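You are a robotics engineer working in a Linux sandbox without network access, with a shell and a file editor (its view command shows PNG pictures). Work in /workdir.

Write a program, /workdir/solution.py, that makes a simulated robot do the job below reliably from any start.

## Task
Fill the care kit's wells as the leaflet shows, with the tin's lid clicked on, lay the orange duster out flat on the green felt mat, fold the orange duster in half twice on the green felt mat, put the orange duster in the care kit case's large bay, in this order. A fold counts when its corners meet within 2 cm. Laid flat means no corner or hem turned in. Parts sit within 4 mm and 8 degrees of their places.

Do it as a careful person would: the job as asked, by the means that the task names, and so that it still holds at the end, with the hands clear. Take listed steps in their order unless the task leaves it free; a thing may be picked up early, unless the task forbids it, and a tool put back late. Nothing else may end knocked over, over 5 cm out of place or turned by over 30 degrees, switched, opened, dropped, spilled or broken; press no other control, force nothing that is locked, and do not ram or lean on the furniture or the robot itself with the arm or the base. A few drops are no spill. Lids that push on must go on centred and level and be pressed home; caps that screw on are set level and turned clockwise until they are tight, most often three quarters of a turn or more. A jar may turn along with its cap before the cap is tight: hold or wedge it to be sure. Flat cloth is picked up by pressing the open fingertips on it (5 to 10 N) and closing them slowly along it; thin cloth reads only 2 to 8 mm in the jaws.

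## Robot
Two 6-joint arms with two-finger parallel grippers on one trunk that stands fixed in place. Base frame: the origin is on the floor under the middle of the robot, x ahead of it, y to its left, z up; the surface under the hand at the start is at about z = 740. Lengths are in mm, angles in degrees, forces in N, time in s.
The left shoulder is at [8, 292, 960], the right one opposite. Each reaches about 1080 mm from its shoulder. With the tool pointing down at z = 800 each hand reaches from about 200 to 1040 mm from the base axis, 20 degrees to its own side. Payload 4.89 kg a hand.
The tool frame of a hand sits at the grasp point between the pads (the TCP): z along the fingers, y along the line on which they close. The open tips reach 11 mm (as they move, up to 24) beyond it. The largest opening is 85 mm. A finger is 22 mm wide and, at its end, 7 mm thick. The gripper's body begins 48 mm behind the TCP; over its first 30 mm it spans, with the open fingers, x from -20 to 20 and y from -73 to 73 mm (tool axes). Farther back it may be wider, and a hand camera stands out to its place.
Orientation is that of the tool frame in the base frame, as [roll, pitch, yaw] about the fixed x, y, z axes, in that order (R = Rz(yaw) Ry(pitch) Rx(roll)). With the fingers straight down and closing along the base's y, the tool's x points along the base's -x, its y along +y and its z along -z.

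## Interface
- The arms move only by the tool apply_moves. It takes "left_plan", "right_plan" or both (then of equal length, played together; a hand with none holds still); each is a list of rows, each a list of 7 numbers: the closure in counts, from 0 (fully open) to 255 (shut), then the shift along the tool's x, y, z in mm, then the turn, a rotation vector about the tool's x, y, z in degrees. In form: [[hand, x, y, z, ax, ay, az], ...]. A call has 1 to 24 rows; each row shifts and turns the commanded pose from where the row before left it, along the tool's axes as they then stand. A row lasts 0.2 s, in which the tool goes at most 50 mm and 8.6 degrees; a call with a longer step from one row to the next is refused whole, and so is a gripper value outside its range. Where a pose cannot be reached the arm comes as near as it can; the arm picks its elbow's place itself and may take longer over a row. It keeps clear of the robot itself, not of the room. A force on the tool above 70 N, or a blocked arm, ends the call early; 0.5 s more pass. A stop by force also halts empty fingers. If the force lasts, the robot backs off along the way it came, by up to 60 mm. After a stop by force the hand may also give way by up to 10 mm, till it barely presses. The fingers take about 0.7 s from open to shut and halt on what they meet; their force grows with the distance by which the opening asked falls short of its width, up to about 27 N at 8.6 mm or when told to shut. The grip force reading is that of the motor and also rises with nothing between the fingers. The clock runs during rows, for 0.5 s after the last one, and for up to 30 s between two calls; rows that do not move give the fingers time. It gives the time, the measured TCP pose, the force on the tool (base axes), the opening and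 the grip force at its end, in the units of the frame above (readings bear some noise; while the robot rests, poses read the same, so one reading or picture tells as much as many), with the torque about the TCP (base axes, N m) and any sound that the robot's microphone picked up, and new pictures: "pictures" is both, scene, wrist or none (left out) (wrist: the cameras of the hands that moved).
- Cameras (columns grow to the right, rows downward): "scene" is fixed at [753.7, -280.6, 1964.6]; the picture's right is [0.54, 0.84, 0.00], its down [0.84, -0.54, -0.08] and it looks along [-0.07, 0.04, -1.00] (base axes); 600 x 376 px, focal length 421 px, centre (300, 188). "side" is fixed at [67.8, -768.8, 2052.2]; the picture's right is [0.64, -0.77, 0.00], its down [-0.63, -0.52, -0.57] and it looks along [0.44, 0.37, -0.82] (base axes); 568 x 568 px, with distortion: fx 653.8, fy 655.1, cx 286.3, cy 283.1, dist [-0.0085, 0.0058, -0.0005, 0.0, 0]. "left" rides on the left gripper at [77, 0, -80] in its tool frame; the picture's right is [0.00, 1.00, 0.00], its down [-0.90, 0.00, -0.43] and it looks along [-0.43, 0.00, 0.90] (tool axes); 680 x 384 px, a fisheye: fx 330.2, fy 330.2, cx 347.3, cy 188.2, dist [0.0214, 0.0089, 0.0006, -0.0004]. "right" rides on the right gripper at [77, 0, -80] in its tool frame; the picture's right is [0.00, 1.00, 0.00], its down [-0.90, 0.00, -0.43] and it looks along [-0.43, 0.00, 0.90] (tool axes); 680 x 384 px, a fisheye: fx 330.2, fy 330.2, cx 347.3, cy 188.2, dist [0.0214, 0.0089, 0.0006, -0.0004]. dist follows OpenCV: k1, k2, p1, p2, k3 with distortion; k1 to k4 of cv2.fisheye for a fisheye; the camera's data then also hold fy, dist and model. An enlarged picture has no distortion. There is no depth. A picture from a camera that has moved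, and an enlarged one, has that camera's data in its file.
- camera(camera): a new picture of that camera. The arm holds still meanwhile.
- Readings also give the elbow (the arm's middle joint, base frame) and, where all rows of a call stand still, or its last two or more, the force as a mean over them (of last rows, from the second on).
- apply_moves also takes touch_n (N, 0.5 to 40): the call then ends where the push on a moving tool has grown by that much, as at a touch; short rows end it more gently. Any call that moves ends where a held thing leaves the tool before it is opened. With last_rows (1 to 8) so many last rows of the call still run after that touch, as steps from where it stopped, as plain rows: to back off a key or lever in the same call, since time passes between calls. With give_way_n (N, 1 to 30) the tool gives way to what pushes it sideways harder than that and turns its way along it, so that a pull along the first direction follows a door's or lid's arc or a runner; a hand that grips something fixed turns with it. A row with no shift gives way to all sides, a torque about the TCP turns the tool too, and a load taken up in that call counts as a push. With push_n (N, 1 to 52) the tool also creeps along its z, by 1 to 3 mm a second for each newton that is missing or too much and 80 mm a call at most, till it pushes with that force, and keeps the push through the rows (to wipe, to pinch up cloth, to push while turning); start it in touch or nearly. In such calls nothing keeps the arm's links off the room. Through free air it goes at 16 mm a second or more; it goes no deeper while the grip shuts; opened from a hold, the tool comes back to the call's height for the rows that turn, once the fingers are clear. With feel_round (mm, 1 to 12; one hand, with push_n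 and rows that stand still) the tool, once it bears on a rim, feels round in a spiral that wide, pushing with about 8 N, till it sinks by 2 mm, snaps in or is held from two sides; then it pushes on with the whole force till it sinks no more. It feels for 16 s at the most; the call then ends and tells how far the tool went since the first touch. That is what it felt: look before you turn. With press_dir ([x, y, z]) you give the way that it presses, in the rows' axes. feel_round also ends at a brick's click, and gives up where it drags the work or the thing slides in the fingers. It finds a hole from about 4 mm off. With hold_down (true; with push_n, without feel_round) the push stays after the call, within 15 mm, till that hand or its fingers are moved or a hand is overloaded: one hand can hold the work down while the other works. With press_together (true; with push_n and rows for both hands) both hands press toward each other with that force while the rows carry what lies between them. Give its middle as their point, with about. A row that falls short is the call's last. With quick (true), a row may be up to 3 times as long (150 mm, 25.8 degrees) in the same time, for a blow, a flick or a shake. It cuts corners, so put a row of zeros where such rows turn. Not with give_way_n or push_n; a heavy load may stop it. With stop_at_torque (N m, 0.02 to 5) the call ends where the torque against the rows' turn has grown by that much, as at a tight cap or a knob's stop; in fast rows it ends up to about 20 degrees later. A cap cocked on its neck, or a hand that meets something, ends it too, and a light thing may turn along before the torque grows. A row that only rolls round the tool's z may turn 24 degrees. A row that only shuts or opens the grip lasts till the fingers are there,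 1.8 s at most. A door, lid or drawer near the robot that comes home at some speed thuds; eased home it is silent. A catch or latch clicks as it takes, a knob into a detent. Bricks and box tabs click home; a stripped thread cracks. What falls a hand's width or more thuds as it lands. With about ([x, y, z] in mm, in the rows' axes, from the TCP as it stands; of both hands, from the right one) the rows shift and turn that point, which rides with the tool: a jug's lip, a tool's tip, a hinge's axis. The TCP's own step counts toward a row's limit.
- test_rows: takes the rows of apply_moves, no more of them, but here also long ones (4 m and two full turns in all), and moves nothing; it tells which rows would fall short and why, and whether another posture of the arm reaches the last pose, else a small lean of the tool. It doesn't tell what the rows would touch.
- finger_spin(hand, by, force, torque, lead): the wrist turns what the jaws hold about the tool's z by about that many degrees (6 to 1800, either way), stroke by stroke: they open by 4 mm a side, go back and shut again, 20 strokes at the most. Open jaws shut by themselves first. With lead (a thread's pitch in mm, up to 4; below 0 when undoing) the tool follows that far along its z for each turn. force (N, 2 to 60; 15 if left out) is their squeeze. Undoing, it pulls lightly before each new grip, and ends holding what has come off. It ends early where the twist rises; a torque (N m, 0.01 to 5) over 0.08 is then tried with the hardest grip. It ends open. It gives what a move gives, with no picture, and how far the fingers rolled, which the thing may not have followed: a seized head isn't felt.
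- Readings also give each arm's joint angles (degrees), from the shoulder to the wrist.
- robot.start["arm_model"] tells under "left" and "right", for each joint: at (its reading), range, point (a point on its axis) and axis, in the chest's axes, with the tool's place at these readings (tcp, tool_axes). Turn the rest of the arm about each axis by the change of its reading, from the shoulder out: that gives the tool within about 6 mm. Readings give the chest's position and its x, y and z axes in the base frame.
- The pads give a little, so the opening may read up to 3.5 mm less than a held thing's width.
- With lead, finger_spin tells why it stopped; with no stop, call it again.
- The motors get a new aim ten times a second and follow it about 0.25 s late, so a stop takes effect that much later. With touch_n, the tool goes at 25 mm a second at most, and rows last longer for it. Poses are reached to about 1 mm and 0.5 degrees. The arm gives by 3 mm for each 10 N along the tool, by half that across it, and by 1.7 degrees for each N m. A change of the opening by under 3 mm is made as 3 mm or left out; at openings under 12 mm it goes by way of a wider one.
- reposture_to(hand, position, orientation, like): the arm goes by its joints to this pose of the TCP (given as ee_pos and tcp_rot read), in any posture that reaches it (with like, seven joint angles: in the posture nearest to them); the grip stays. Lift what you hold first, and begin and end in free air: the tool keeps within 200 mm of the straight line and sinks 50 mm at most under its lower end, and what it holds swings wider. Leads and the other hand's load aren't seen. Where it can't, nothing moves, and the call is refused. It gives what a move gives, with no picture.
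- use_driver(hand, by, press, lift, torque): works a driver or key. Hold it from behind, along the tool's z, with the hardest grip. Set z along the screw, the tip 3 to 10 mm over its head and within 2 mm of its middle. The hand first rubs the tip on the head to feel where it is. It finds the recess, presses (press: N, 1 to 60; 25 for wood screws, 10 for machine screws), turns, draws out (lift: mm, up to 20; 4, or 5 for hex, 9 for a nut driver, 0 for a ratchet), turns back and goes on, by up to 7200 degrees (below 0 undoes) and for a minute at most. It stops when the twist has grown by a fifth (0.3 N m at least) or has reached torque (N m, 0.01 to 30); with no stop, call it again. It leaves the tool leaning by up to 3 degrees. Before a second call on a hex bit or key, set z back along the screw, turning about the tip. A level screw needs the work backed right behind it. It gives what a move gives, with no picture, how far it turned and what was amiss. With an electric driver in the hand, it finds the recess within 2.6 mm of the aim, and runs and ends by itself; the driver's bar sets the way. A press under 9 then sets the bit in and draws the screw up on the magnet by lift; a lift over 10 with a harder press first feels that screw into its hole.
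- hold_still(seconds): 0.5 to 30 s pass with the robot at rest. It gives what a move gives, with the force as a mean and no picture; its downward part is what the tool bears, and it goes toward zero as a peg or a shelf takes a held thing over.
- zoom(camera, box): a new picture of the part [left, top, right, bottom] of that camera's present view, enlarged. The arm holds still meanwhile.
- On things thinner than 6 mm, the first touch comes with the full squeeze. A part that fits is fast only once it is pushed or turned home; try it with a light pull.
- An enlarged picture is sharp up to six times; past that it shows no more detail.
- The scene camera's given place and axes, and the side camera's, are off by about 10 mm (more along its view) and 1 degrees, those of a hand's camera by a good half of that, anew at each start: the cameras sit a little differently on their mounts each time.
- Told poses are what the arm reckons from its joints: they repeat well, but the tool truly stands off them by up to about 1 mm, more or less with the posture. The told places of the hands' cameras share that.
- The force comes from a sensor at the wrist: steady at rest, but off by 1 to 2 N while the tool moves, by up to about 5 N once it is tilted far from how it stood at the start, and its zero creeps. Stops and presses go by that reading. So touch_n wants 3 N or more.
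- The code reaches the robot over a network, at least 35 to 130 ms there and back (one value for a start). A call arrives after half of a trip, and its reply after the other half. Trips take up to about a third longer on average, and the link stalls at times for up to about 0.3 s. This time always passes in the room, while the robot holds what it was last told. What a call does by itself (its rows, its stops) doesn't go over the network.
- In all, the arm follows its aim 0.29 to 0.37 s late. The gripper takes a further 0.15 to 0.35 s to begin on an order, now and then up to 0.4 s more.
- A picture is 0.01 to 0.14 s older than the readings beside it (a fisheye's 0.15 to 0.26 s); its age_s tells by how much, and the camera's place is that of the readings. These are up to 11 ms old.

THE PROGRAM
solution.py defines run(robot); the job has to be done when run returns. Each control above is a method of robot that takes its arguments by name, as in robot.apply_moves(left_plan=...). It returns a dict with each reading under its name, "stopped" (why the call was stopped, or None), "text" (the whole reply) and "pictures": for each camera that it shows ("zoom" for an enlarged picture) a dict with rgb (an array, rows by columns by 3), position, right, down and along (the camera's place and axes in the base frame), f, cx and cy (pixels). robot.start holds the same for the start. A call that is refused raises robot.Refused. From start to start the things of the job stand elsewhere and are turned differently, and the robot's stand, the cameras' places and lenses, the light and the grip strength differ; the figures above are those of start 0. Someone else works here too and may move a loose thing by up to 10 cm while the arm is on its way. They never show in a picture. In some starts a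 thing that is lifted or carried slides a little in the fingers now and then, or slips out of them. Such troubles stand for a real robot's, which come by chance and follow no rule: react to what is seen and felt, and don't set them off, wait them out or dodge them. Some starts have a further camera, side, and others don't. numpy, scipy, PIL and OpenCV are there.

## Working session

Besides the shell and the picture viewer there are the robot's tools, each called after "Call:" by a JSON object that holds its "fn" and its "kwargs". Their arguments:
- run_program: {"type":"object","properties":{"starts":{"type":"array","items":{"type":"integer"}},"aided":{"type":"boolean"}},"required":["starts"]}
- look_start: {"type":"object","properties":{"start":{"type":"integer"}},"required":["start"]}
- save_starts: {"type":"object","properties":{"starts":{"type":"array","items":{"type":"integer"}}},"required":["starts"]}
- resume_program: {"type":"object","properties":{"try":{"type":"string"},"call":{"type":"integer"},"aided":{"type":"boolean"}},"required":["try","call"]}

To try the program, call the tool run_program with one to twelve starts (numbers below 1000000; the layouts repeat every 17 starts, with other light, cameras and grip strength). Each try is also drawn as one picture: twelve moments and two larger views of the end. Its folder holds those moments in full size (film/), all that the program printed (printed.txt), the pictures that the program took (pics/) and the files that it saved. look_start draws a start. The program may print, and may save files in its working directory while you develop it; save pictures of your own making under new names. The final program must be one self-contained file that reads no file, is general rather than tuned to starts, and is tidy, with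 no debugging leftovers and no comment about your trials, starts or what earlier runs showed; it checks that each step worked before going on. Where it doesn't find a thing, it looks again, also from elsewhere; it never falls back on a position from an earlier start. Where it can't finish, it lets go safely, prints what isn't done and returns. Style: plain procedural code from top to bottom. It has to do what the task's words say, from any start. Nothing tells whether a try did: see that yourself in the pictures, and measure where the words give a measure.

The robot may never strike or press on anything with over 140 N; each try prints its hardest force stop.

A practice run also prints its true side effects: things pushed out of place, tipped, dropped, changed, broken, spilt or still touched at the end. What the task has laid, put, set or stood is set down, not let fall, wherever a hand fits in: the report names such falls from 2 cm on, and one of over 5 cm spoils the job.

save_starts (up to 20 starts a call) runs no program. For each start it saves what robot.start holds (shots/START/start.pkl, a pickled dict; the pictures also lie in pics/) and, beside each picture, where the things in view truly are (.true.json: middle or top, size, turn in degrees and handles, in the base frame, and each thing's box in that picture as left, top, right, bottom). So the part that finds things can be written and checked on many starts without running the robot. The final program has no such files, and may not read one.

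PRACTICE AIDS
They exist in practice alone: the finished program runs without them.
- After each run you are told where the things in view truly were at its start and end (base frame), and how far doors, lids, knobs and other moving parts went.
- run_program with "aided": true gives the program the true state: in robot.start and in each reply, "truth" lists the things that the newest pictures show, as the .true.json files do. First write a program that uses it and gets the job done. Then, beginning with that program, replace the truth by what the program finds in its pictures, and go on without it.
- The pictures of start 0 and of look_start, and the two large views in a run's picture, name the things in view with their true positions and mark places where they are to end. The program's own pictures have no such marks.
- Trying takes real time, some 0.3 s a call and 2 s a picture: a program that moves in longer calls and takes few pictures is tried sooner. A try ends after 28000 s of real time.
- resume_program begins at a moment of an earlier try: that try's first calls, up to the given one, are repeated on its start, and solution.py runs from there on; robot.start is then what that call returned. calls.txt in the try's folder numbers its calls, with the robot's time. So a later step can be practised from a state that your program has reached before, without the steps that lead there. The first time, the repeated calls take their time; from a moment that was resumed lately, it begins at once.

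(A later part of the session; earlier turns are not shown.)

```bash
cd /workdir/dev; cat p3_mat.py p4_parts.py
```

```text
# ---------------------------------------------------------------- seeing the mat and the case

TABLE, MAT_TOP, MAT_HALF = 740.0, 742.0, 184.8
# The case in its own axes: x across it, y from the wells toward the large bay, z up from its underside.
FLOOR, FOAM, RIM = 6.0, 20.0, 26.0
CASE = (0.0, 0.0, 95.0, 169.0)
INSERT = (0.0, -87.7, 88.0, 74.9)
BAY = (0.0, 78.0, 87.0, 83.0)
WELLS = {"tin": (-52.6, -124.4, 27, 27), "brush": (37.0, -132.8, 41, 16.5), "slicker": (34.3, -86.9, 43, 12),
         "eraser": (22.5, -40.3, 10, 20), "dauber": (65.2, -39.4, 15.4, 15.4), "dye": (-19.3, -40.9, 14.4, 14.4),
         "oil": (-64.3, -54.7, 16.9, 16.9)}


def colours(picture):
    """The picture with its colour cast and exposure evened out, so that the table is mid grey."""
    gain = W["gain"].get(picture["camera"], np.ones(3) / 255)
    return cv2.GaussianBlur(picture["rgb"].astype(np.float32), (3, 3), 0.6) * gain.astype(np.float32)


def greenness(rgb):
    return (rgb[..., 1] - np.maximum(rgb[..., 0], rgb[..., 2])) / (rgb[..., 1] + 0.05)


def placed(place, points):
    """Points of a thing in the base frame; its place is x, y, z and yaw."""
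    return place[:3] + np.asarray(points, float) @ spin(UP, place[3]).T


def rectangle(box, z, spacing):
    """Points along the sides of a level rectangle (middle x, y and half sizes), and the outward direction at each."""
    points, outward = [], []
    for side in range(4):
        out, across = heading(90 * side), heading(90 * side + 90)
        depth, length = box[2 + side % 2], box[3 - side % 2] - 3
        for place in np.linspace(-length, length, int(2 * length / spacing) + 2):
            points.append(vec(box[0], box[1], z) + depth * out + place * across)
            outward.append(out)
    return np.array(points), np.array(outward)


def outlines(thing, picture):
    """A thing's edges in its own axes, their outward directions, and a picture that gets darker across them."""
    rgb = colours(picture)
    if thing == "mat":
        return [(*rectangle((0, 0, MAT_HALF, MAT_HALF), 0, 6), 2 * np.maximum(-0.02, greenness(rgb)) * rgb[..., 1])]
    eye = (picture["position"] - W["case"][:3]) @ spin(UP, W["case"][3])
    wells = [rectangle(box, FOAM, 4) for name, box in WELLS.items() if name not in W["filled"]]
    points, outward = rectangle(INSERT, RIM, 4)
    behind_rim = np.sum((eye - points) * outward, 1) > -10
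    inner = [np.vstack(both) for both in zip((points[behind_rim], outward[behind_rim]), *wells)]
    points, outward = rectangle(CASE, RIM, 6)
    over_rim = np.sum((eye - points) * outward, 1) < 0
    return [(*inner, -np.log(rgb[..., 0] + 0.03)), (points[over_rim], outward[over_rim], 2 * np.minimum(0.2, rgb[..., 0] - rgb[..., 2]))]


def find_edges(picture, feature, points, outward, reach):
    """Where the feature falls most steeply across an outline: which points, their pixels and normals."""
    middle = project(picture, points)
    tangent = project(picture, points + np.cross(UP, outward)) - middle
    normal = tangent[:, ::-1] * (1, -1) / np.maximum(np.linalg.norm(tangent, axis=1, keepdims=True), 1e-9)
    normal *= np.sign(np.sum(normal * (project(picture, points + outward) - middle), 1, keepdims=True))
    steps = np.arange(-reach - 2, reach + 2.1, 0.5)
    pixels = middle[:, None] + steps[:, None] * normal[:, None]
    profile = sample(feature, pixels)
    fall = profile[:, :-6] - profile[:, 6:]
    rows, best = np.arange(len(points)), fall[:, 1:-1].argmax(1) + 1
    before, peak, after = (fall[rows, best + k] for k in (-1, 0, 1))
    place = steps[best + 3] + 0.25 * (after - before) / np.maximum(2 * peak - before - after, 1e-6)
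    good = (peak > 0.08) & (peak >= np.maximum(before, after)) & in_view(picture, pixels[rows, best + 3])
    return good, (middle + place[:, None] * normal)[good], normal[good]


def fit_outlines(sights, reaches, remount=False):
    """Fits the places of the mat and the case, and on request the camera's mount, to their edges.

    A sight is a thing's name and a picture. Returns the share of the edges in view that fit."""
    hand = sights[0][1]["camera"]
    start = np.concatenate([W["mount"].get(hand, np.zeros(6)), W["mat place"], W["case"]])
    spread = np.concatenate([vec(8, 8, 8, 1, 1, 1) * remount, (30, 30, 0, 2), (4, 4, 0.5 * remount, 2)])
    slots = {"mat": slice(6, 10), "case": slice(10, 14)}
    models = [(slots[thing], picture, *outline) for thing, picture in sights for outline in outlines(thing, picture)]

    def misses(change):
        values = start + change * spread
        return np.concatenate([change] + [
            np.sum((project(picture, placed(values[slot], points[good]), values[:6]) - pixels) * normal, 1)
            for (slot, picture, points, _, _), (good, pixels, normal) in zip(models, edges)])

    change, values = np.zeros(14), start
    for reach in reaches:
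        edges, in_sight = [], 0
        for slot, picture, points, outward, feature in models:
            points, outward = placed(values[slot], points), outward @ spin(UP, values[slot][3]).T
            edges.append(find_edges(picture, feature, points, outward, reach))
            in_sight += in_view(picture, project(picture, points)).sum()
        change = least_squares(misses, change, loss="cauchy", f_scale=max(0.4, reach / 8), max_nfev=20).x
        values = start + change * spread
        W["mount"][hand] = values[:6]
    W["mat place"], W["case"] = values[slots["mat"]], values[slots["case"]]
    W["mat"] = W["mat place"][:3]
    return np.sum(np.abs(misses(change)[14:]) < 1.2) / max(in_sight, 60)


def top_view(pictures, cells, feature):
    """The mean over the pictures of a feature at these points, and whether any of them shows the point."""
    total, views = 0.0, 0
    for picture in pictures:
        pixels = project(picture, cells)
        seen = in_view(picture, pixels)
        total, views = total + seen * sample(feature(picture).astype(np.float32), pixels), views + seen
    return total / np.maximum(views, 1), views > 0


def search_mat(pictures):
    """The middle of the green square that these pictures show, or None."""
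    cells = grid(vec(700, 0, MAT_TOP), (600, 800), 8.0)
    green = np.minimum(1.0, 1.5 * top_view(pictures, cells, lambda picture: greenness(colours(picture)) > 0.14)[0])
    side = int(2 * MAT_HALF / 8)
    inside = cv2.blur(green, (side, side))
    score = 2 * inside * side ** 2 - cv2.blur(green, (side + 8, side + 8)) * (side + 8) ** 2
    best = np.unravel_index(score.argmax(), score.shape)
    return cells[best] if inside[best] > 0.45 else None


def balance(camera, pictures):
    """Takes a camera's colour cast and exposure from the table round the mat."""
    points = W["mat"] + rectangle((0, 0, MAT_HALF + 20, MAT_HALF + 20), 0, 8)[0]
    table = np.vstack([sample(p["rgb"], project(p, points))[in_view(p, project(p, points))] for p in pictures])
    grey = table[np.ptp(table, axis=1) < 0.3 * table.max(1)]
    if len(grey) > 20:
        W["gain"][camera] = 0.5 / np.median(grey, 0)


def search_case(pictures):
    """The place of the dark insert with the light bay beside it, or None."""
    def contrast(picture):
        rgb = colours(picture)
        dark = (rgb.max(-1) < 0.4) & (rgb[..., 0] > rgb[..., 1]) & (rgb[..., 1] - rgb[..., 2] < 0.045)
        return 1.0 * dark - ((rgb[..., 1] > 0.4) & (rgb[..., 1] > 1.15 * rgb[..., 2]) & (rgb[..., 0] > rgb[..., 1]))

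    cells = grid(at_height(W["mat"] - (0, 330, 0), TABLE + FOAM), (360, 420), 4.0)
    view = top_view(pictures, cells, contrast)[0].astype(np.float32)
    best = (0.0, None)
    for yaw in range(0, 360, 4):
        x, y, _ = np.moveaxis(grid(np.zeros(3), 196, 4.0) @ spin(UP, yaw), -1, 0)
        insert = (np.abs(x) < INSERT[2]) & (np.abs(y - INSERT[1]) < INSERT[3])
        pattern = np.float32(2.0 * insert - ((np.abs(x) < 95) & (np.abs(y) < 169)))
        score = cv2.filter2D(view, -1, pattern, borderType=cv2.BORDER_CONSTANT) / np.abs(pattern).sum()
        peak = np.unravel_index(score.argmax(), score.shape)
        if score[peak] > best[0]:
            best = (score[peak], vec(*cells[peak][:2], TABLE, yaw))
    W['dbg']=best[0]
    return best[1] if best[0] > 0.4 else None


# ---------------------------------------------------------------- seeing the parts

# Redness, yellowness and lightness of each colour, and how much each of them varies.
PALETTE = {
    "table": (0, 0, 0, 0.012, 0.012, 0.35), "mat": (-0.11, 0.08, -0.3, 0.015, 0.012, 0.2),
    "duster": (0.21, 0.15, -0.1, 0.045, 0.03, 0.45), "floor": (0.14, 0.09, -0.4, 0.03, 0.02, 0.4),
    "pine": (0.08, 0.13, 0.35, 0.03, 0.03, 0.25),
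    "steel": (0.01, 0.015, -0.3, 0.02, 0.02, 0.5), "wax": (0.05, 0.17, 0.3, 0.03, 0.045, 0.17),
    "shade": (-0.08, 0.06, -1.0, 0.05, 0.035, 0.35), "green": (-0.13, 0.09, -0.3, 0.03, 0.022, 0.25),
    "print": (-0.05, 0.04, 0.15, 0.03, 0.02, 0.25), "bristles": (0.02, 0.015, -1.65, 0.03, 0.02, 0.4),
    "rosewood": (0.235, 0.07, -0.25, 0.05, 0.018, 0.35), "ebony": (0.08, 0.025, -0.95, 0.02, 0.012, 0.3, 0.035, 0, -0.3, 0.013, 0.012, 0.25),
    "band": (0.08, 0.08, 0.05, 0.022, 0.028, 0.28), "shadow": (0, 0, -0.7, 0.013, 0.013, 0.3),
    "blue": (-0.11, -0.15, -0.2, 0.03, 0.035, 0.45), "wool": (0.025, 0.04, -0.35, 0.02, 0.02, 0.35),
    "beech": (0.1, 0.11, -0.05, 0.03, 0.022, 0.35), "red": (0.35, 0.02, -0.8, 0.11, 0.02, 0.3),
    "label": (0.025, 0.04, -0.1, 0.02, 0.02, 0.35), "black": (0.01, -0.01, -0.75, 0.015, 0.015, 0.5),
    "amber": (0.13, 0.24, -0.15, 0.035, 0.05, 0.35), "white": (0.005, -0.005, 0.55, 0.015, 0.02, 0.18),
}
SURROUNDINGS = ("table", "shadow", "mat", "duster", "floor")

# Each shape is a stack of layers: colour, bottom, top, half length at the bottom and at the top, and
# for those that are not round also half width and place along the length.
SHAPES = {
    "tin": [("steel", 0, 23, 26, 26), ("steel", 23, 30, 24.5, 24.5), ("wax", 30, 30, 23.3, 23.3)],
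    "lid": [("shade", 0, 9, 26.2, 26.2), ("green", 9, 9, 26, 26), ("print", 9, 9, 21.2, 21.2),
            ("green", 9, 9, 19.6, 19.6), ("print", 9, 9, 14, 14)],
    "brush": [("bristles", 0, 15.5, 40, 40, 15.5, 0), ("rosewood", 16, 30, 40, 39.5, 15.3, 0)],
    "slicker": [("ebony", 1, 27, 42, 42, 11, 0)] + [("band", 27, 28, 1.7, 1.7, 11.2, 14 * k) for k in range(-2, 3)],
    "eraser": [("blue", 0, 33.5, 19, 19, 9, 0)],
    "dauber": [("wool", 0, 12, 14.3, 14.3), ("beech", 12, 20, 13.3, 13), ("beech", 20, 26, 13, 9),
               ("beech", 26, 50, 8.5, 9.5)],
    "dye": [("red", 0, 16, 13.5, 13.5), ("label", 16, 38, 13.7, 13.7), ("red", 38, 46, 13.5, 13.5),
            ("red", 46, 54, 13.5, 8), ("black", 55, 68, 10.3, 10.2)],
    "oil": [("amber", 0, 19, 16, 16), ("label", 19, 43, 16.2, 16.2), ("amber", 43, 53, 16, 16),
            ("amber", 53, 61, 16, 8.5), ("white", 62.5, 76, 10.5, 10.4)],
}
HALLMARKS = {"tin": {"wax": 30}, "lid": {"print": 9, "green": 9}, "brush": {"rosewood": 26},
             "slicker": {"ebony": 24, "band": 27}, "eraser": {"blue": 26}, "dauber": {"beech": 30},
             "dye": {"red": 46}, "oil": {"amber": 52}}


def likeness(picture, colour):
    """The probability density of each pixel's tint under a colour of the palette."""
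    known = picture.setdefault("likeness", {})
    if not known:
        rgb = colours(picture)
        total = rgb.sum(-1) + 0.15
        known["tints"] = np.dstack([(rgb[..., 0] - rgb[..., 1]) / total, (rgb[..., 1] - rgb[..., 2]) / total,
                                    np.log(total / 1.65)])
    if colour not in known:
        known[colour] = np.mean([(1 + np.square((known["tints"] - mean) / spread).sum(-1) / 8) ** -5.5 / spread.prod()
                                 for mean, spread in np.float32(PALETTE[colour]).reshape(-1, 2, 3)], 0)
    return known[colour]


def evidence(picture, colour):
    """For each pixel, from -1 to 1: how much more it looks like this colour than like the surroundings."""
    known = picture.setdefault("evidence", {})
    if colour not in known:
        rival = 40 + sum(likeness(picture, name) / (3 if name in SURROUNDINGS else 25) for name in PALETTE if name != colour)
        known[colour] = np.clip(np.log(likeness(picture, colour) / rival) / 3, -1, 1) * (fingers(picture) == 0)
    return known[colour]


def skeleton(name):
    """For each layer of a shape, points round its bottom and its top, in the part's own axes."""
    turn = np.radians(np.arange(7.5, 360, 15))
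    ring = np.column_stack([np.cos(turn), np.sin(turn)])
    layers = []
    for _, bottom, top, low, high, *box in SHAPES[name]:
        cuts = [np.sign(ring) * (half - 1.5, box[0] - 1.5) + 1.5 * ring + (box[1], 0) if box else half * ring
                for half in (low, high)]
        layers.append(np.column_stack([np.vstack(cuts), np.repeat((bottom, top), len(ring))]))
    return np.array(layers)


def is_round(name):
    return len(SHAPES[name][0]) == 5


def window(picture, name, points):
    """What is needed to compare a part with the picture near these points, or None if they are out of view."""
    pixels = project(picture, points.reshape(-1, 3))
    if in_view(picture, pixels).mean() < 0.3:
        return None
    size = np.ptp(pixels, axis=0).max()
    scale = float(np.clip(200 / size, 1.5, 4))
    corner = pixels.min(0) - 0.35 * size
    columns, rows = np.int32((np.ptp(pixels, axis=0) + 0.7 * size) * scale)
    zoom = np.array([[scale, 0, -scale * corner[0]], [0, scale, -scale * corner[1]]])
    maps = [evidence(picture, layer[0]) for layer in SHAPES[name]]
    maps.append(np.maximum(0, np.max([evidence(picture, colour) for colour in HALLMARKS[name]], 0)))
    maps = np.array([cv2.warpAffine(image, zoom, (columns, rows)).ravel() for image in maps])
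    return dict(picture=picture, corner=corner, scale=scale, shape=(rows, columns), maps=maps)


def agreement(view, points):
    """Paints a part's layers, far ones first, and sums the evidence that each finds for its colour."""
    canvas = np.zeros(view["shape"], np.uint8)
    pixels = np.int32((project(view["picture"], points) - view["corner"]) * view["scale"] * 16)
    cv2.polylines(canvas, [cv2.convexHull(pixels.reshape(-1, 2))], True, len(points) + 1, len(canvas) // 10, shift=4)
    rise = unit(points[0, -1] - points[0, points.shape[1] // 2 - 1])
    for layer in range(len(points))[::1 if (view["picture"]["position"] - points[-1].mean(0)) @ rise > 0 else -1]:
        cv2.fillConvexPoly(canvas, cv2.convexHull(pixels[layer]), layer + 1, shift=4)
    covered = np.flatnonzero(canvas)
    layers = canvas.ravel()[covered] - 1
    areas = np.bincount(layers, minlength=len(points) + 1) + 1
    means = np.bincount(layers, view["maps"][layers, covered], len(points) + 1) / areas
    return np.average(means[:-1], weights=np.sqrt(areas[:-1])) - means[-1]


def fit_part(name, pictures, foot, axes, freedoms, first=4.0, last=0.2):
    """Shifts and turns a part along the given freedoms till it agrees best with the pictures.

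    A freedom is a shift in mm and a rotation vector in degrees. Returns the score, the foot and the axes."""
    bones = skeleton(name)
    views = [view for view in (window(p, name, foot + bones @ axes.T) for p in pictures) if view]
    if not views:
        return -1.0, foot, axes

    def score(place, turn):
        return np.mean([agreement(view, place + bones @ turn.T) for view in views])

    best, step = score(foot, axes), first
    while step >= last:
        before = best
        for freedom, way in itertools.product(np.array(freedoms, float), (step, -step)):
            turn = spin(freedom[3:], way) @ axes
            place = foot + way * freedom[:3] + (axes - turn)[:, 2] * SHAPES[name][-1][2] / 2
            value = score(place, turn)
            if value > best:
                best, foot, axes = value, place, turn
        if best == before:
            step /= 2
    return best, foot, axes


def sliding(name):
    return [(1, 0, 0, 0, 0, 0), (0, 1, 0, 0, 0, 0)] + ([] if is_round(name) else [(0, 0, 0, 0, 0, 2)])


def on_mat(point, margin=0.0):
    return np.abs(point - W["mat"])[..., :2].max(-1) < MAT_HALF + margin


def on_table(point, margin=0.0):
    """Whether a place lies on the open part of the table: past its near edge and short of the leaflet."""
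    ahead, left = np.moveaxis(point - W["mat"], -1, 0)[:2]
    return (ahead > margin - 222) & (left < 600 - margin) & ((ahead < 88 - margin) | (left < 205 - margin))


def in_case(point, margin=0.0):
    local = (point - W["case"][:3]) @ spin(UP, W["case"][3])
    return (np.abs(local[..., 0]) < CASE[2] + margin) & (np.abs(local[..., 1]) < CASE[3] + margin)


def grounded(point):
    """The point under this one on the table, the mat or the inside of the case."""
    if in_case(point, -6):
        return at_height(point, W["case"][2] + (FLOOR if (point - W["case"][:3]) @ heading(W["case"][3] + 90) > -9 else FOAM))
    return at_height(point, MAT_TOP if on_mat(point) else TABLE)


def likely_places(name, pictures, centre, half, height=None):
    """The places in a stretch of the table where a part's colours show most; the case is left out unless a height is given."""
    votes = 1.0
    for colour, usual in HALLMARKS[name].items():
        cells = grid(at_height(centre, TABLE + (height or usual)), half, 3.0)
        view = top_view(pictures, cells, lambda picture: np.maximum(evidence(picture, colour), 0))[0]
        votes = votes * cv2.GaussianBlur(view, (0, 0), SHAPES[name][0][3] / 8 + 1)
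    votes = votes * on_table(cells) * (height is not None or ~in_case(cells, 5))
    peaks = np.argwhere((votes == ndimage.maximum_filter(votes, 11)) & (votes > 0.15 * votes.max()))
    return [cells[peak] for peak in sorted(map(tuple, peaks), key=lambda peak: -votes[peak])[:5]]


def search_part(name, pictures, centre, half):
    """The best match for an upright part in a stretch of the table: score, foot and axes."""
    matches = [(-1.0, centre, np.eye(3))]
    for place in likely_places(name, pictures, centre, half):
        tries = [fit_part(name, pictures, grounded(place), spin(UP, yaw), sliding(name), 7, 3)
                 for yaw in ([0] if is_round(name) else range(0, 180, 30))]
        _, foot, axes = max(tries, key=lambda match: match[0])
        along = [(*axes[:, 0], 0, 0, 0)]
        score, foot, axes = fit_part(name, pictures, grounded(foot), axes, along + sliding(name), 14, 0.8)
        if on_table(foot, -4) and not in_case(foot):
            matches.append((score, foot, axes))
    return max(matches, key=lambda match: match[0])


def search_fallen(name, pictures, centre, half):
    """The best match for a part that may lie any way up and on anything: score, foot and axes."""
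    height = SHAPES[name][-1][2]
    postures = [spin(UP, yaw) for yaw in ([0] if is_round(name) else range(0, 180, 30))]
    postures += [spin(UP, yaw) @ spin((1, 0, 0), 90) for yaw in range(0, 360, 30) if height > 10]
    postures += [spin(UP, yaw) @ spin((0, 1, 0), 90) for yaw in range(0, 180, 30) if name == "eraser"]
    level, free = np.eye(6)[[0, 1, 5]] * (1, 1, 1, 2, 2, 2), np.eye(6) * (1, 1, 1, 3, 3, 3)
    matches = [(-1.0, centre, np.eye(3))]
    for place, axes in itertools.product(likely_places(name, pictures, centre, half, 25)[:3], postures):
        foot = at_height(place - axes[:, 2] * height / 2, grounded(place)[2] - (skeleton(name) @ axes.T)[..., 2].min())
        matches.append(fit_part(name, pictures, foot, axes, level, 8, 2))
    matches = [fit_part(name, pictures, foot, axes, level, 2) for _, foot, axes in sorted(matches, key=lambda match: -match[0])[:4]]
    leaning = [fit_part(name, pictures, foot, axes, free, 4, 0.4) for _, foot, axes in matches if len(pictures) > 1]
    matches += [(score - 0.1, foot, axes) for score, foot, axes in leaning]
    return max(matches, key=lambda match: match[0] + 0.05 * match[2][2, 2])


def behind(picture, parts):
    """The picture with these parts (name, foot and axes of each) blanked out like the fingers."""
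    mask = fingers(picture).copy()
    for name, foot, axes in parts:
        hull = cv2.convexHull(project(picture, foot + skeleton(name).reshape(-1, 3) @ axes.T).astype(np.int32))
        cv2.fillConvexPoly(mask, hull, 255)
        cv2.polylines(mask, [hull], True, 255, 15)
    return dict(picture, fingers=mask, evidence={})
```

```bash
cd /workdir/dev; cat p5_kit.py
```

```text
# ---------------------------------------------------------------- getting to know the table

SIDE = {"left": 1, "right": -1}
CRUISE = 900.0


def beside_mat(ahead, left, z):
    return at_height(W["mat"] + (ahead, left, 0), z)


def look(hand, point, yaw=0.0, pitch=0.0):
    go(hand, point, yaw, pitch, rest=1)
    return take(hand)


def rise(hand, z=CRUISE):
    point = W["aim"][hand][0]
    if point[2] < z - 1:
        go(hand, at_height(point, z))


def park(hand, busy=None):
    """Takes a hand off to its own side, well away from the place where the other one will be busy."""
    aside = 420 if busy is None else max(420, SIDE[hand] * (busy - W["mat"])[1] + 330)
    point = vec(min(W["mat"][0] - 130, 640), W["mat"][1] + SIDE[hand] * aside, 960)
    if np.linalg.norm(point - W["aim"][hand][0]) > 10:
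        rise(hand)
        go(hand, point, 0)


def calibrate(hand):
    """Looks at the mat from four sides and fits the hand camera's mount to it."""
    for attempt in range(3):
        back = 40 * attempt
        pictures = [look(hand, beside_mat(ahead - back, SIDE[hand] * aside, z), SIDE[hand] * yaw)
                    for ahead, aside, z, yaw in ((-70, 20, 1060, 0), (-60, 110, 960, 80), (-110, 120, 900, 0),
                                                 (-60, 110, 960, -80))]
        balance(hand, pictures)
        if fit_outlines([("mat", picture) for picture in pictures], (36, 14, 5, 3), remount=True) > 0.35:
            return pictures
    raise Unfinished(f"the {hand} camera doesn't make out the mat's edges")


def find_mat(robot):
    pictures = [dict(picture, camera=camera, gap=85) for camera, picture in robot.start["pictures"].items()]
    for left in (300, 0, -300, None):
        middle = search_mat(pictures)
        if middle is not None:
            W["mat"], W["mat place"] = middle, vec(*middle, 0)
            return
        if left is not None:
            glide({hand: [(vec(560, left + SIDE[hand] * 250, 1100), down(0))] for hand in HANDS}, rest=1)
            pictures = [take(camera) for camera in ("scene", *HANDS)]
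    raise Unfinished("the green mat isn't found")


def case_point(x, y, z):
    return placed(W["case"], (x, y, z))


def nearest_yaw(hand, point, yaw, period=180.0):
    """Of the yaws that close the fingers along the same line, the one that is easiest on the wrist."""
    middle = azimuth(hand, point)
    return middle + wrap(yaw - middle, period)


def fit_case(picture, holding=None):
    """Fits the case's place to a picture of the right hand. Tells whether the fit is good."""
    before = W["case"]
    parts = seated_parts() + ([(holding, *in_hand("right"))] if holding else [])
    share = fit_outlines([("case", behind(picture, parts))], (14, 6, 3, 2))
    note("case", share, W["case"] - before)
    return share > 0.42


def find_case(holding=None):
    """Searches the table to the right of the mat for the case, and fits its place closely."""
    pictures = []
    for ahead, left in ((-30, -340), (-110, -250), (-110, -480), (-110, 0)):
        pictures.append(look("right", beside_mat(ahead, left, 1040)))
        place = search_case(pictures)
        if place is not None:
            W["case"] = place
            fit_case(pictures[-1], holding)
            if fit_case(look_into_case(0), holding):
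                return
    raise Unfinished("the case isn't found")


def look_into_case(turn):
    point = case_point(0, INSERT[1], 140)
    return look("right", point, nearest_yaw("right", point, W["case"][3], 90) + turn)


def duster_cells(pictures, z=750.0, cell=4.0):
    """The level cells round the mat, and which of them the duster covers."""
    cells = grid(beside_mat(-20, 60, z), (260, 400), cell)
    orange = top_view(pictures, cells, lambda picture: evidence(picture, "duster") > 0)[0] > 0.5
    labels, count = ndimage.label(ndimage.binary_opening(orange & on_table(cells, -15), iterations=2))
    if not count:
        return cells, labels > 0
    return cells, ndimage.binary_fill_holes(labels == 1 + np.argmax(np.bincount(labels.ravel())[1:]))


def survey():
    """Looks over the table with the left hand; notes where the duster and the loose parts are."""
    park("right")
    rise("left")
    pictures = [look("left", beside_mat(ahead, left, 950)) for ahead, left in
                ((-110, 60), (-130, 200), (-10, 280), (-130, 380), (-30, 480))]
    cells, covered = duster_cells(pictures)
    W["duster"] = cells[covered]
    W["parts"], W["survey"] = {}, pictures
    for name in SHAPES:
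        if name not in W["filled"]:
            score, foot, axes = search_part(name, pictures, beside_mat(-20, 200, TABLE), (210, 400))
            note("survey", name, score, foot)
            if score > -0.05:
                W["parts"][name] = (foot, axes)


# ---------------------------------------------------------------- picking up and setting down

# Where each part is gripped: its width there, and the height of the fingertips over its foot.
GRIPS = {"tin": (52, 15.5), "lid": (52, 1.2), "brush": (31, 17), "slicker": (22, 16.5), "eraser": (18, 17),
         "dauber": (26.5, 12.6), "dye": (27, 28), "oil": (32, 32)}


def body(name, foot, axes):
    return foot + skeleton(name).reshape(-1, 3) @ axes.T


def seated_parts():
    return [(name, seat(name)[0], spin(UP, seat(name)[1])) for name in W["filled"]]


def obstacles(without=None):
    """Points on the leaflet, the case and the parts, which the gripper has to keep clear of."""
    leaflet = [beside_mat(85 + 0.73 * up, left, TABLE + up) for up in range(0, 270, 10) for left in range(200, 640, 10)]
    loose = [body(name, *place) for name, place in W["parts"].items() if name != without]
    rim = placed(W["case"], rectangle(CASE, RIM, 8)[0])
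    return np.vstack([leaflet, rim, *loose, *(body(*part) for part in seated_parts())])


def clearance(tips, axes, opening, points):
    """The least sideways distance from these points to a gripper with its fingertips at this place."""
    ahead, aside, up = ((points - tips) @ axes @ down(0)).T
    blocks = ((-3, -11, 11, opening / 2 + 8), (16, -13, 13, opening / 2 + 16), (38, -20, 20, opening / 2 + 34),
              (72, -45, 45, 60), (72, -105, 0, 25))
    return min(np.hypot(np.maximum(0, np.maximum(back - ahead, ahead - front)),
                        np.maximum(0, np.abs(aside) - half))[up > level].min(initial=99)
               for level, back, front, half in blocks)


def grip_yaw(hand, name):
    """The yaw at which the hand best takes a part, and the room that it then has."""
    foot, axes = W["parts"][name]
    width, height = GRIPS[name]
    points = np.vstack([obstacles(name), W["duster"]])
    middle = azimuth(hand, foot)
    yaws = middle + (np.arange(-150, 151, 10) if is_round(name) else wrap(bearing(axes[:, 0]) - middle + vec(0, 180)))
    rooms = [clearance(foot + height * UP, down(yaw), width + 12, points) for yaw in yaws]
    best = np.argmax([min(room, 15) - abs(yaw - middle) / 30 - 50 * (abs(yaw - middle) > 165)
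                      for yaw, room in zip(yaws, rooms)])
    return yaws[best], rooms[best]


def inspect(hand, name):
    """Looks closely at a part where it was last seen, and follows it if it has moved. Tells whether it is there."""
    for _ in range(3):
        foot = W["parts"][name][0]
        picture = look(hand, at_height(foot, 865), grip_yaw(hand, name)[0])
        score, place, axes = search_part(name, [picture], foot, 130)
        score, place, axes = fit_part(name, [picture], place, axes, sliding(name), 1, 0.1)
        note("inspect", name, score, place)
        if score < 0.05:
            return False
        W["parts"][name] = (place, axes)
        if np.linalg.norm(place - foot) < 20 and abs(grip_yaw(hand, name)[0] - yaw_of(hand)) < 40:
            return True
    return False


def held(hand):
    return -9 < gap(hand) - W["width"] < 4


def in_hand(hand):
    """The foot and the axes of the part that this hand holds."""
    point, axes = pose(hand)
    return point + axes @ W["hold"][0], axes @ W["hold"][1]


def hold_at(foot, yaw):
    """The pose of the hand, at this yaw, that holds the part over this foot point and as upright as it can."""
    axes = W["hold"][1].T
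    axes = spin(unit(np.cross(axes[:, 2], -UP)), max(0, lean_of(axes) - 60)) @ axes
    axes = spin(UP, yaw + 90 - bearing(axes[:, 1])) @ axes
    return foot - axes @ W["hold"][0], axes


def pick(hand, name):
    """Grips a part that has just been inspected, and lifts it. Tells whether the hand holds it."""
    foot, axes = W["parts"][name]
    width, height = GRIPS[name]
    yaw, room = grip_yaw(hand, name)
    W["grip"][hand] = counts(width + 12 + np.clip(room - 4, 0, 10))
    glide({hand: [(at_height(foot, 865), down(yaw)), (foot + (SHAPES[name][-1][2] + 38) * UP, down(yaw))]}, rest=1)
    score, place, axes = fit_part(name, [take(hand)], foot, axes, sliding(name), 1, 0.1)
    note("close", name, score, place - foot, place)
    if score < -0.1 or np.linalg.norm(place - foot) > 4:
        return False
    point = place + (height + tip_length(width)) * UP
    if not move(hand, point, step=5, touch_n=5, rest=1):
        move(hand, point + point - pose(hand)[0])
        set_jaws(hand, 0, 2)
        on_side = name == "slicker" and abs(gap(hand) - SHAPES[name][-1][2]) < 2
        if on_side or -5 < gap(hand) - width < 4:
            offset = down(yaw).T @ (place - pose(hand)[0]) * (1, 0, 1)
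            rolled = down(0) @ spin((1, 0, 0), 90 * on_side)
            W["hold"], W["width"] = (offset + on_side * (vec(0, 0, -11) - 14 * rolled[:, 2]), rolled), gap(hand)
            note("picked", name, hand, room, offset)
            del W["parts"][name]
            return True
        set_jaws(hand, width + 16)
    note("missed", name)
    return False


def detour(hand, name, start, goal):
    """A point on the way such that the part passes over few other things, and never off the table."""
    wells = placed(W["case"], grid(vec(*INSERT[:2], 0), INSERT[2:], 10.0).reshape(-1, 3))
    things = cKDTree(np.vstack([obstacles(), W["duster"], wells])[:, :2])
    vias = [(start + goal) / 2, *(via for via in grid((start + goal) / 2, 320, 40.0).reshape(-1, 3)
                                  if on_table(via, 40) and slack(hand, at_height(via, 890), down(0)) > 12)]

    def cost(via):
        total = 0.0
        for first, last in ((start, via), (via, goal)):
            points = np.linspace(first, last, 30)
            over = things.query(points[:, :2])[0] < SHAPES[name][0][3] + 8
            total += np.linalg.norm(last - first) * (1 + np.mean(5 * over + 20 * ~on_table(points, 25)))
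        return total

    return min(vias, key=cost)


def carry(hand, name, foot, yaw):
    """Takes the held part up, across and to a place above this foot point. Tells whether it's still held."""
    start, goal = (at_height(point, 835) for point in (in_hand(hand)[0], foot))
    point, axes = W["aim"][hand]
    first, last = (at_height(point, hold_at(goal, yaw)[0][2]), axes), hold_at(goal, yaw)
    via = detour(hand, name, start, goal)
    halfway = (first[0] + last[0] - start - goal) / 2 + via
    if not glide({hand: [first, (halfway, last[1] if lean_of(axes) > 5 else down((yaw_of(hand) + yaw) / 2)), last]}, step=30):
        if held(hand):
            return True
    note("LOST", name, hand, pose(hand)[0], take(hand))
    if not held(hand):
        W["lost"] = (name, pose(hand)[0])
    return held(hand)


def relay_spot():
    """The roomiest free place on the mat that both hands reach."""
    cells = grid(W["mat"], MAT_HALF - 50, 15.0).reshape(-1, 3)
    cells = np.array([cell for cell in cells if min(slack(hand, at_height(cell, 890), down(0)) for hand in HANDS) > 12])
    points = np.vstack([obstacles(), W["duster"]])
    rooms = np.array([np.linalg.norm((points - cell)[:, :2], axis=1).min() for cell in cells])
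    return cells[np.argmax(np.minimum(rooms, 95) + 0.05 * (cells[:, 1] - cells[:, 0]))]


def set_down(hand, name):
    """Stands the held part on a free place from where the right hand can take it."""
    spot = relay_spot()
    yaw = azimuth(hand, spot)
    if not carry(hand, name, spot, yaw):
        return
    move(hand, *hold_at(spot + (16 if lean_of(W["aim"][hand][1]) < 5 else 45) * UP, yaw))
    move(hand, *hold_at(spot - 6 * UP, yaw), step=1.5, touch_n=4)
    note("set down", name, in_hand(hand)[0] - spot)
    set_jaws(hand, W["width"] + 18)
    shift(hand, -45 * W["aim"][hand][1][:, 2])
    W["parts"][name] = (spot, spin(UP, yaw))


def stands_level(name):
    foot, axes = W["parts"][name]
    rim = foot + skeleton(name)[0] @ axes.T
    return on_mat(rim, -3).all() or not on_mat(rim, 3).any()


def pick_fallen(hand, name, foot, axes):
    """Grips a part that leans or lies, with the hand tipped so that it can stand the part up. Tells whether it holds it."""
    across = unit(np.cross(axes[:, 2], UP)) if is_round(name) else axes[:, 1]
    if abs(across[2]) > 0.6:
        across = axes[:, 0] if name == "eraser" else axes[:, 2]
    forward = unit(np.cross(across, UP))
    tipped = np.degrees(np.arctan2(axes[:, 2] @ forward, axes[2, 2])) if abs(across @ axes[:, 2]) < 0.5 else 0.0
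    pitch = np.clip(abs(tipped) - 35, 0, 58)
    yaw = bearing(forward * np.sign(tipped)) if pitch else nearest_yaw(hand, foot, bearing(forward))
    tool = down(yaw, -pitch)
    shape = body(name, foot, axes)
    middle = foot + axes[:, 2] * min(SHAPES[name][-1][2] / 2, 30 if name != "dauber" else 14)
    tips = middle + 9 * tool[:, 2]
    tips[2] = max(tips[2], shape[:, 2].min() + 1.5 + 11 * np.sin(np.radians(pitch)))
    width = np.ptp(shape @ tool[:, 1])
    point = tips - tip_length(width) * tool[:, 2]
    W["grip"][hand] = counts(width + 20)
    glide({hand: [(at_height(point - 50 * tool[:, 2], 880), tool), (point - 50 * tool[:, 2], tool)]})
    move(hand, point, step=4, touch_n=5)
    if not -6 < set_jaws(hand, 0, 2) - width < 4:
        set_jaws(hand, width + 20)
        shift(hand, -50 * tool[:, 2])
        return False
    point, tool = pose(hand)
    W["hold"], W["width"] = (tool.T @ (foot - point), tool.T @ axes), gap(hand)
    note("picked fallen", name, tipped, pitch, width)
    return True


def recover(name, near):
    """Finds a part that has slipped out of the fingers or tipped over, and stands it on a free place."""
    hand = "right" if slack("right", at_height(near, 960), down(0)) > 40 or in_case(near, 100) else "left"
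    park(other(hand), near)
    W["grip"][hand] = 0.0
    rise(hand)
    for z, half, turns in ((1000, 260, (0,)), (890, 50, (-100, 0, 100))):
        point = at_height(near, z)
        point[0] = min(point[0], W["mat"][0] + (160 if point[1] < W["mat"][1] + 100 else 60))
        pictures = [behind(look(hand, point, azimuth(hand, point) + turn), seated_parts()) for turn in turns]
        score, foot, axes = search_fallen(name, pictures, near, half)
        note("fallen", name, score, foot, axes[:, 2], pictures[-1])
        near = foot + axes[:, 2] * SHAPES[name][-1][2] / 2
        if score < -0.2:
            return
    if axes[2, 2] > 0.99:
        W["parts"][name] = (foot, spin(UP, bearing(axes[:, 0])))
        if in_case(foot) and pick(hand, name):
            set_down(hand, name)
    elif pick_fallen(hand, name, foot, axes):
        set_down(hand, name)


def uncover_parts():
    """Finds the loose parts; if one is missing or the duster lies against one, the duster is moved first."""
    survey()
    rims = [foot + skeleton(name)[0] @ axes.T for name, (foot, axes) in W["parts"].items()]
    room = min([np.linalg.norm((W["duster"][:, None] - rim)[..., :2], axis=2).min(initial=99) for rim in rims] + [99])
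    note("room", room, len(W["parts"]))
    if len(W["duster"]) and W["duster moves"] < 2 and (room < 16 or len(W["parts"]) + len(W["filled"]) < len(SHAPES)):
        W["duster moves"] += 1
        move_duster_aside()
        survey()


def hand_for(name):
    return "right" if slack("right", at_height(W["parts"][name][0], 890), down(0)) > 10 else "left"


def in_the_way(name):
    """The part that has to be moved before the gripper fits round this one; the part itself if there is none."""
    yaw, room = grip_yaw(hand_for(name), name)
    tips = W["parts"][name][0] + GRIPS[name][1] * UP
    near = [neighbour for neighbour, place in W["parts"].items()
            if neighbour != name and clearance(tips, down(yaw), GRIPS[name][0] + 12, body(neighbour, *place)) < 5]
    return max(near, key=lambda neighbour: grip_yaw(hand_for(neighbour), neighbour)[1], default=name)


def fetch(wanted):
    """Gets a part upright into the right hand, by way of the left one where that is needed."""
    for _ in range(12):
        if "lost" in W:
            recover(*W.pop("lost"))
            continue
        if wanted not in W["parts"]:
            uncover_parts()
        if wanted not in W["parts"]:
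            W["lost"] = (wanted, search_fallen(wanted, W["survey"], beside_mat(-20, 200, TABLE), (210, 400))[1])
            continue
        name = in_the_way(wanted)
        hand = hand_for(name)
        park(other(hand), W["parts"][name][0])
        W["grip"][hand] = 0.0
        rise(hand, 865)
        if not inspect(hand, name):
            W["lost"] = (name, W["parts"].pop(name)[0])
            continue
        direct = hand == "right" and name == wanted and stands_level(name)
        if pick(hand, name):
            if direct and in_hand(hand)[1][2, 2] > 0.9:
                return
            set_down(hand, name)
    raise Unfinished(f"the {wanted} can't be picked up")


# ---------------------------------------------------------------- filling the wells

def seat(name):
    """Where a part's foot belongs, and the yaw at which the hand puts it there."""
    x, y = WELLS["tin" if name == "lid" else name][:2]
    point = case_point(x, y, FLOOR + (23 + W["tin"] if name == "lid" else 0))
    return point, nearest_yaw("right", point, W["case"][3] + (90 if name == "eraser" else 0))


def press(hand, newtons, rows=8, **options):
    play({hand: [W["aim"][hand]] * rows}, push_n=newtons, **options)


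def hover(name):
    """Brings the held part over its place, and makes sure that the case is still there."""
    for _ in range(3):
        foot, yaw = seat(name)
        if not carry("right", name, foot, yaw):
            return False
        move("right", *hold_at(foot + 40 * UP, yaw), rest=1)
        if not fit_case(take("right"), name):
            rise("right")
            find_case(name)
        if np.linalg.norm(seat(name)[0] - foot) < 5:
            return True
    return False


def poise(foot, yaw):
    """Brings the held part to this foot point from above, correcting the arm's error on the way."""
    move("right", *hold_at(foot + 6 * UP, yaw), rest=1)
    shift("right", (foot - in_hand("right")[0]) * (1, 1, 0) - 6 * UP)


def insert(name):
    """Lowers the held part into its well, trying round about till it goes in. Tells whether it did."""
    foot, yaw = seat(name)
    yaw = yaw_of("right") + wrap(yaw - yaw_of("right"), 180)
    mouth = foot[2] + FOAM - FLOOR
    offsets = sorted(itertools.product(np.arange(-4.2, 4.3, 1.4), (0, -1.2, 1.2, -2.4, 2.4)),
                     key=lambda offset: np.hypot(offset[0], 1.6 * offset[1]))
    for offset in offsets[:21]:
        poise(at_height(foot + spin(UP, yaw) @ (*offset, 0), mouth + 8), yaw)
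        shift("right", -14 * UP, step=1.5, touch_n=4)
        note("lowered", name, np.round(offset, 1), in_hand("right")[0] - foot)
        if not held("right"):
            W["lost"] = (name, foot)
            return False
        if in_hand("right")[0][2] < mouth - 4.5:
            lowest = max(foot[2] - 1, mouth + 1 - GRIPS[name][1])
            shift("right", (lowest - in_hand("right")[0][2]) * UP, step=2, touch_n=8)
            return True
        shift("right", 8 * UP)
    return False


def close_tin():
    """Sets the held lid on the tin and presses it. Tells whether it went down over the rim."""
    foot, yaw = seat("lid")
    poise(foot + 14 * UP, yaw_of("right") + wrap(yaw - yaw_of("right"), 180))
    shift("right", -17 * UP, step=1.5, touch_n=4)
    note("lowered", "lid", in_hand("right")[0] - foot, W["clicks"])
    if in_hand("right")[0][2] > foot[2] + 3.5:
        press("right", 20, feel_round=4)
    press("right", 25)
    note("ended", "lid", in_hand("right")[0] - foot, W["clicks"])
    return W["clicks"] > 0 or in_hand("right")[0][2] < foot[2] + 3


def standing_proud(name):
    """Presses on a part's top with the shut fingers. Returns how much higher it is than when it sits home."""
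    top = seat(name)[0] + (SHAPES[name][-1][2] + tip_length(0)) * UP
    move("right", top + 22 * UP)
    set_jaws("right", 0)
    move("right", top - 3 * UP, step=2, touch_n=4)
    if name == "lid" or pose("right")[0][2] > top[2] + 4:
        press("right", 35 if name == "lid" else 8)
    excess = pose("right")[0][2] - top[2]
    note("proud", name, excess, W["clicks"])
    rise("right", 865)
    return excess


def fill(name):
    """Puts a part in its place in the kit, and feels whether it sits home."""
    for _ in range(4):
        fetch(name)
        if not hover(name):
            continue
        if close_tin() if name == "lid" else insert(name):
            set_jaws("right", GRIPS[name][0] + 6)
            excess = standing_proud(name)
            if abs(excess) < 5.5 and (name != "lid" or W["clicks"]):
                W["tin"] = excess + 0.5 if name == "tin" else W["tin"]
                W["filled"].append(name)
                return
            W["parts"][name] = (seat(name)[0] + excess * UP, spin(UP, seat(name)[1]))
            if not pick("right", name):
                W["lost"] = (name, W["parts"].pop(name)[0])
        if "lost" not in W:
            set_down("right", name)
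    raise Unfinished(f"the {name} doesn't go into its place")
```

```bash
cd /workdir/dev; cat y3.py mock.py; cat /tmp/a.py; cat ../runs/046_start2/log.txt; ls ../runs; nproc; free -m
```

```text
ROUNDS=7; OPEN=40; ROLL=5; FROM='020_start2'; STAGE=0
def shape(tag):
    outline,_=view_duster(); corners,astray=fit_corners(outline); note(tag,side_lengths(corners),astray); return corners
def folds(corners,stage=0):
    if stage<1: fold_first(corners); corners=shape('fold1')
    outward=(1 if W["mat"][1] < -100 else -1)*heading(82)
    if stage<2: fold_second(corners); corners=shape('fold2')
    if side_lengths(corners).max()<160: put_in_bay(corners,outward); cl('end')
def run(robot):
    resumed='arm_model' not in robot.start or W.get('x')
    dbegin(robot); log('wall',time.strftime('%X'))
    try:
        if robot.start['clock']>5:
            W.update(pickle.load(open(f'/workdir/runs/{FROM}/views.pkl','rb'))[-1]['W']); W['missed']=[]
            folds(shape('begin'),STAGE)
        else:
            find_mat(robot); park('right'); calibrate('left'); park('left'); calibrate('right')
            t=truth('care kit case'); W['case']=vec(*t['centre'][:2],740,t['yaw'])
            folds(lay_flat())
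    except Unfinished as e: log('UNFINISHED',e)
    except Exception:
        import traceback; log(traceback.format_exc())
    log('wall',time.strftime('%X'))
exec(open('/workdir/dev/off.py').read())
import os; os.makedirs('/tmp/mock',exist_ok=True); os.chdir('/tmp/mock')
exec(open('/workdir/dev/dbg.py').read())
class Mock:
    Refused=RuntimeError
    def __init__(s,start,pics):
        s.start=start; s.r={k:v for k,v in start.items() if k!='pictures'}; s.pics=pics; s.n=0; s.worst={}; s.r['clock']=0
    def apply_moves(s,**k):
        for h in HANDS:
            rows=k.get(h+'_plan')
            if rows is None: continue
            assert 1<=len(rows)<=24
            p=np.array(s.r[h+'_ee_pos'],float); R=Rotation.from_euler('xyz',s.r[h+'_tcp_rot'],degrees=True).as_matrix()
            for row in rows:
                lim=3 if k.get('quick') else 1
                assert 0<=row[0]<=255 and np.linalg.norm(row[1:4])<=50*lim and np.linalg.norm(row[4:])<=8.6*lim,row
                p=p+R@row[1:4]; R=R@Rotation.from_rotvec(row[4:],degrees=True).as_matrix()
                sl=slack(h,p,R)
                if sl<3: print('REACH',h,(p-W['mat']).round(),round(sl))
            s.r[h+'_ee_pos']=p; s.r[h+'_tcp_rot']=Rotation.from_matrix(R).as_euler('xyz',degrees=True)
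            s.r[h+'_finger_gap']=max(2.0,float(np.interp(row[0],[0,40,80,120,160,200,241,255],[85,72.4,58.4,45.2,32.4,18.5,4,0])))
        s.r['clock']+=1; s.r['stopped']=None; s.r['text']=''
        return dict(s.r)
    def camera(s,camera): return dict(s.r,pictures={camera:s.pics[camera]})
def mock(n=2):
    D,T,start=loadcal(n); keepW={k:W[k] for k in('mount','gain','mat','case','mat place')}
    dbegin(Mock(start,{h:[d for d in D if d['camera']==h and d['tag']=='cal'][0] for h in HANDS})); W.update(keepW); W['truth']=T
def square(c,yaw,hx=130,hy=130):
    k=c+np.array([(hx,hy,0),(-hx,hy,0),(-hx,-hy,0),(hx,-hy,0)])@spin(UP,yaw).T
    return k,np.vstack([np.linspace(a,b,int(np.linalg.norm(a-b)/3),endpoint=False) for a,b in zip(k,np.roll(k,-1,0))])
exec(open('/workdir/dev/mock.py').read())
import glob, traceback
ROUNDS=3; TRIES=1
def show(*a): pass
def cl(*a): pass
mock(2)
n=0
for f in sorted(glob.glob('/workdir/runs/020_start*/views.pkl')):
    V=pickle.load(open(f,'rb'))
    for v in V[:4]:
        W.update(v['W']); W['missed']=[]; W['mat place']=vec(*W['mat'],0)
        W['filled']=list(SHAPES); W['parts']={}
        W['robot'].r.pics={p['camera']:p for p in v['pictures']}
        t=time.time()
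        try:
            W["in the way"]=obstacles()
            outline,creased=view_duster()
            merit,inward,grips=best_hem(outline,creased)
            print(f.split('/')[3],round(area(outline)/270**2,2),round(merit,2),flush=True)
            if grips: lay_by_hem(inward,grips)
            view_duster()
            lay_by_corner(outline,creased)
        except Exception: traceback.print_exc()
    n+=1
    k,o=square(beside_mat(-35,25,745),5,135,135)
    view_duster(); fold_first(k)
    k,o=square(beside_mat(-65,25,745),20,68,135)
    view_duster(); fold_second(k)
    k,o=square(beside_mat(-95,70,745),0,68,68)
    view_duster(); put_in_bay(k); duster_at_case()
wall 02:49:07
(19, 11)
   cloth  [[-44, 182, 1], [-44, 183, 2], [46, -73, 7], [49, -73, 1]] open 0.51 top 9.0 sides [  1. 273.   7. 273.] diag [272. 274.]
[8/203 #4] measured [133.2 135.7 273.7 275.3] 4.0 |  | gap 85.1 85.1
[33/212 #8] touched | stopped in row 6 (right hand): the force on the to | gap 45.2 45.2
   cloth  [[-44, 182, 1], [-44, 183, 2], [46, -73, 7], [49, -73, 1]] open 0.51 top 9.0 sides [  1. 273.   7. 273.] diag [272. 274.]
[49/214 #10] slid [-15.7  -6.1  -0.6] |  | gap 45.6 45.6
   cloth  [[-44, 182, 1], [-42, 178, 2], [45, -69, 7], [49, -73, 1]] open 0.51 top 14.0 sides [  5. 263.   8. 273.] diag [268. 268.]
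[62/216 #12] rocked [-12.9  -5.1   0.7] |  | gap 45.6 45.2
   cloth  [[-44, 182, 1], [-42, 178, 1], [45, -69, 7], [49, -73, 1]] open 0.51 top 16.0 sides [  4. 263.   8. 273.] diag [268. 268.]
[133/226 #14] shut |  | gap 6.8 2.1
   cloth  [[-39, 162, 1], [-48, 164, 2], [35, -59, 7], [40, -62, 1]] open 0.45 top 26.0 sides [  9. 239.   8. 239.] diag [234. 244.]
[150/228 #16] caught |  | gap 2.9 2.1
   cloth  [[-42, 162, 1], [-52, 164, 2], [35, -58, 7], [39, -62, 1]] open 0.45 top 30.0 sides [ 10. 240.   8. 239.] diag [234. 245.]
[196/234 #18] hang |  | gap 2.9 2.1
[200/234 #19] hang |  | gap 2.9 2.1
   cloth  [[33, 58, 22], [21, 64, 29], [51, 62, 32], [50, 60, 21]] open 0.09 top 161.0 sides [15. 30. 11. 17.] diag [21. 30.]
   cloth  [[5, 63, 1], [-2, 68, 1], [1, 71, 8], [9, 71, 1]] open 0.26 top 17.0 sides [ 9.  9. 11.  9.] diag [11. 12.]
[258/247 #26] measured [129.2 135.3 135.7 144.6] 10.2 |  | gap 85.1 85.1
wall 02:53:24
002_start0
003_start0
004_start0
005_start0
005_start1
005_start6
006_start0
007_start0
007_start1
007_start10
007_start15
007_start16
007_start6
008_start6
009_start11
009_start12
009_start13
009_start14
009_start17
009_start2
009_start24
009_start3
009_start4
009_start5
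009_start8
009_start9
010_start17
011_start17
012_start24
013_start17
013_start24
013_start4
013_start9
014_start12
014_start14
014_start19
014_start22
014_start3
014_start4
014_start8
014_start9
015_start14
015_start19
015_start21
015_start22
015_start27
015_start28
015_start29
015_start3
016_start1
016_start13
016_start15
016_start6
017_start0
017_start1
017_start10
017_start13
017_start15
017_start16
017_start4
017_start6
018_start0
018_start1
018_start10
018_start13
018_start15
018_start4
018_start6
018_start8
019_start0
019_start1
019_start10
019_start13
019_start15
019_start4
019_start6
019_start7
020_start0
020_start1
020_start10
020_start13
020_start15
020_start2
020_start3
020_start4
020_start5
020_start6
020_start7
020_start9
021_start6
022_start2
023_start2
024_start2
025_start2
026_start2
027_start2
028_start2
029_start2
030_start0
031_start2
032_start2
033_start2
034_start2
035_start2
036_start2
037_start2
038_start2
039_start34
039_start35
039_start36
039_start37
039_start38
039_start39
039_start41
039_start43
039_start44
039_start47
039_start49
039_start50
040_start2
041_start2
042_start2
043_start2
044_start2
045_start2
046_start2
2
               total        used        free      shared  buff/cache   available
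Mem:            3984         380        3519          13         313        3604
Swap:              0           0           0
```

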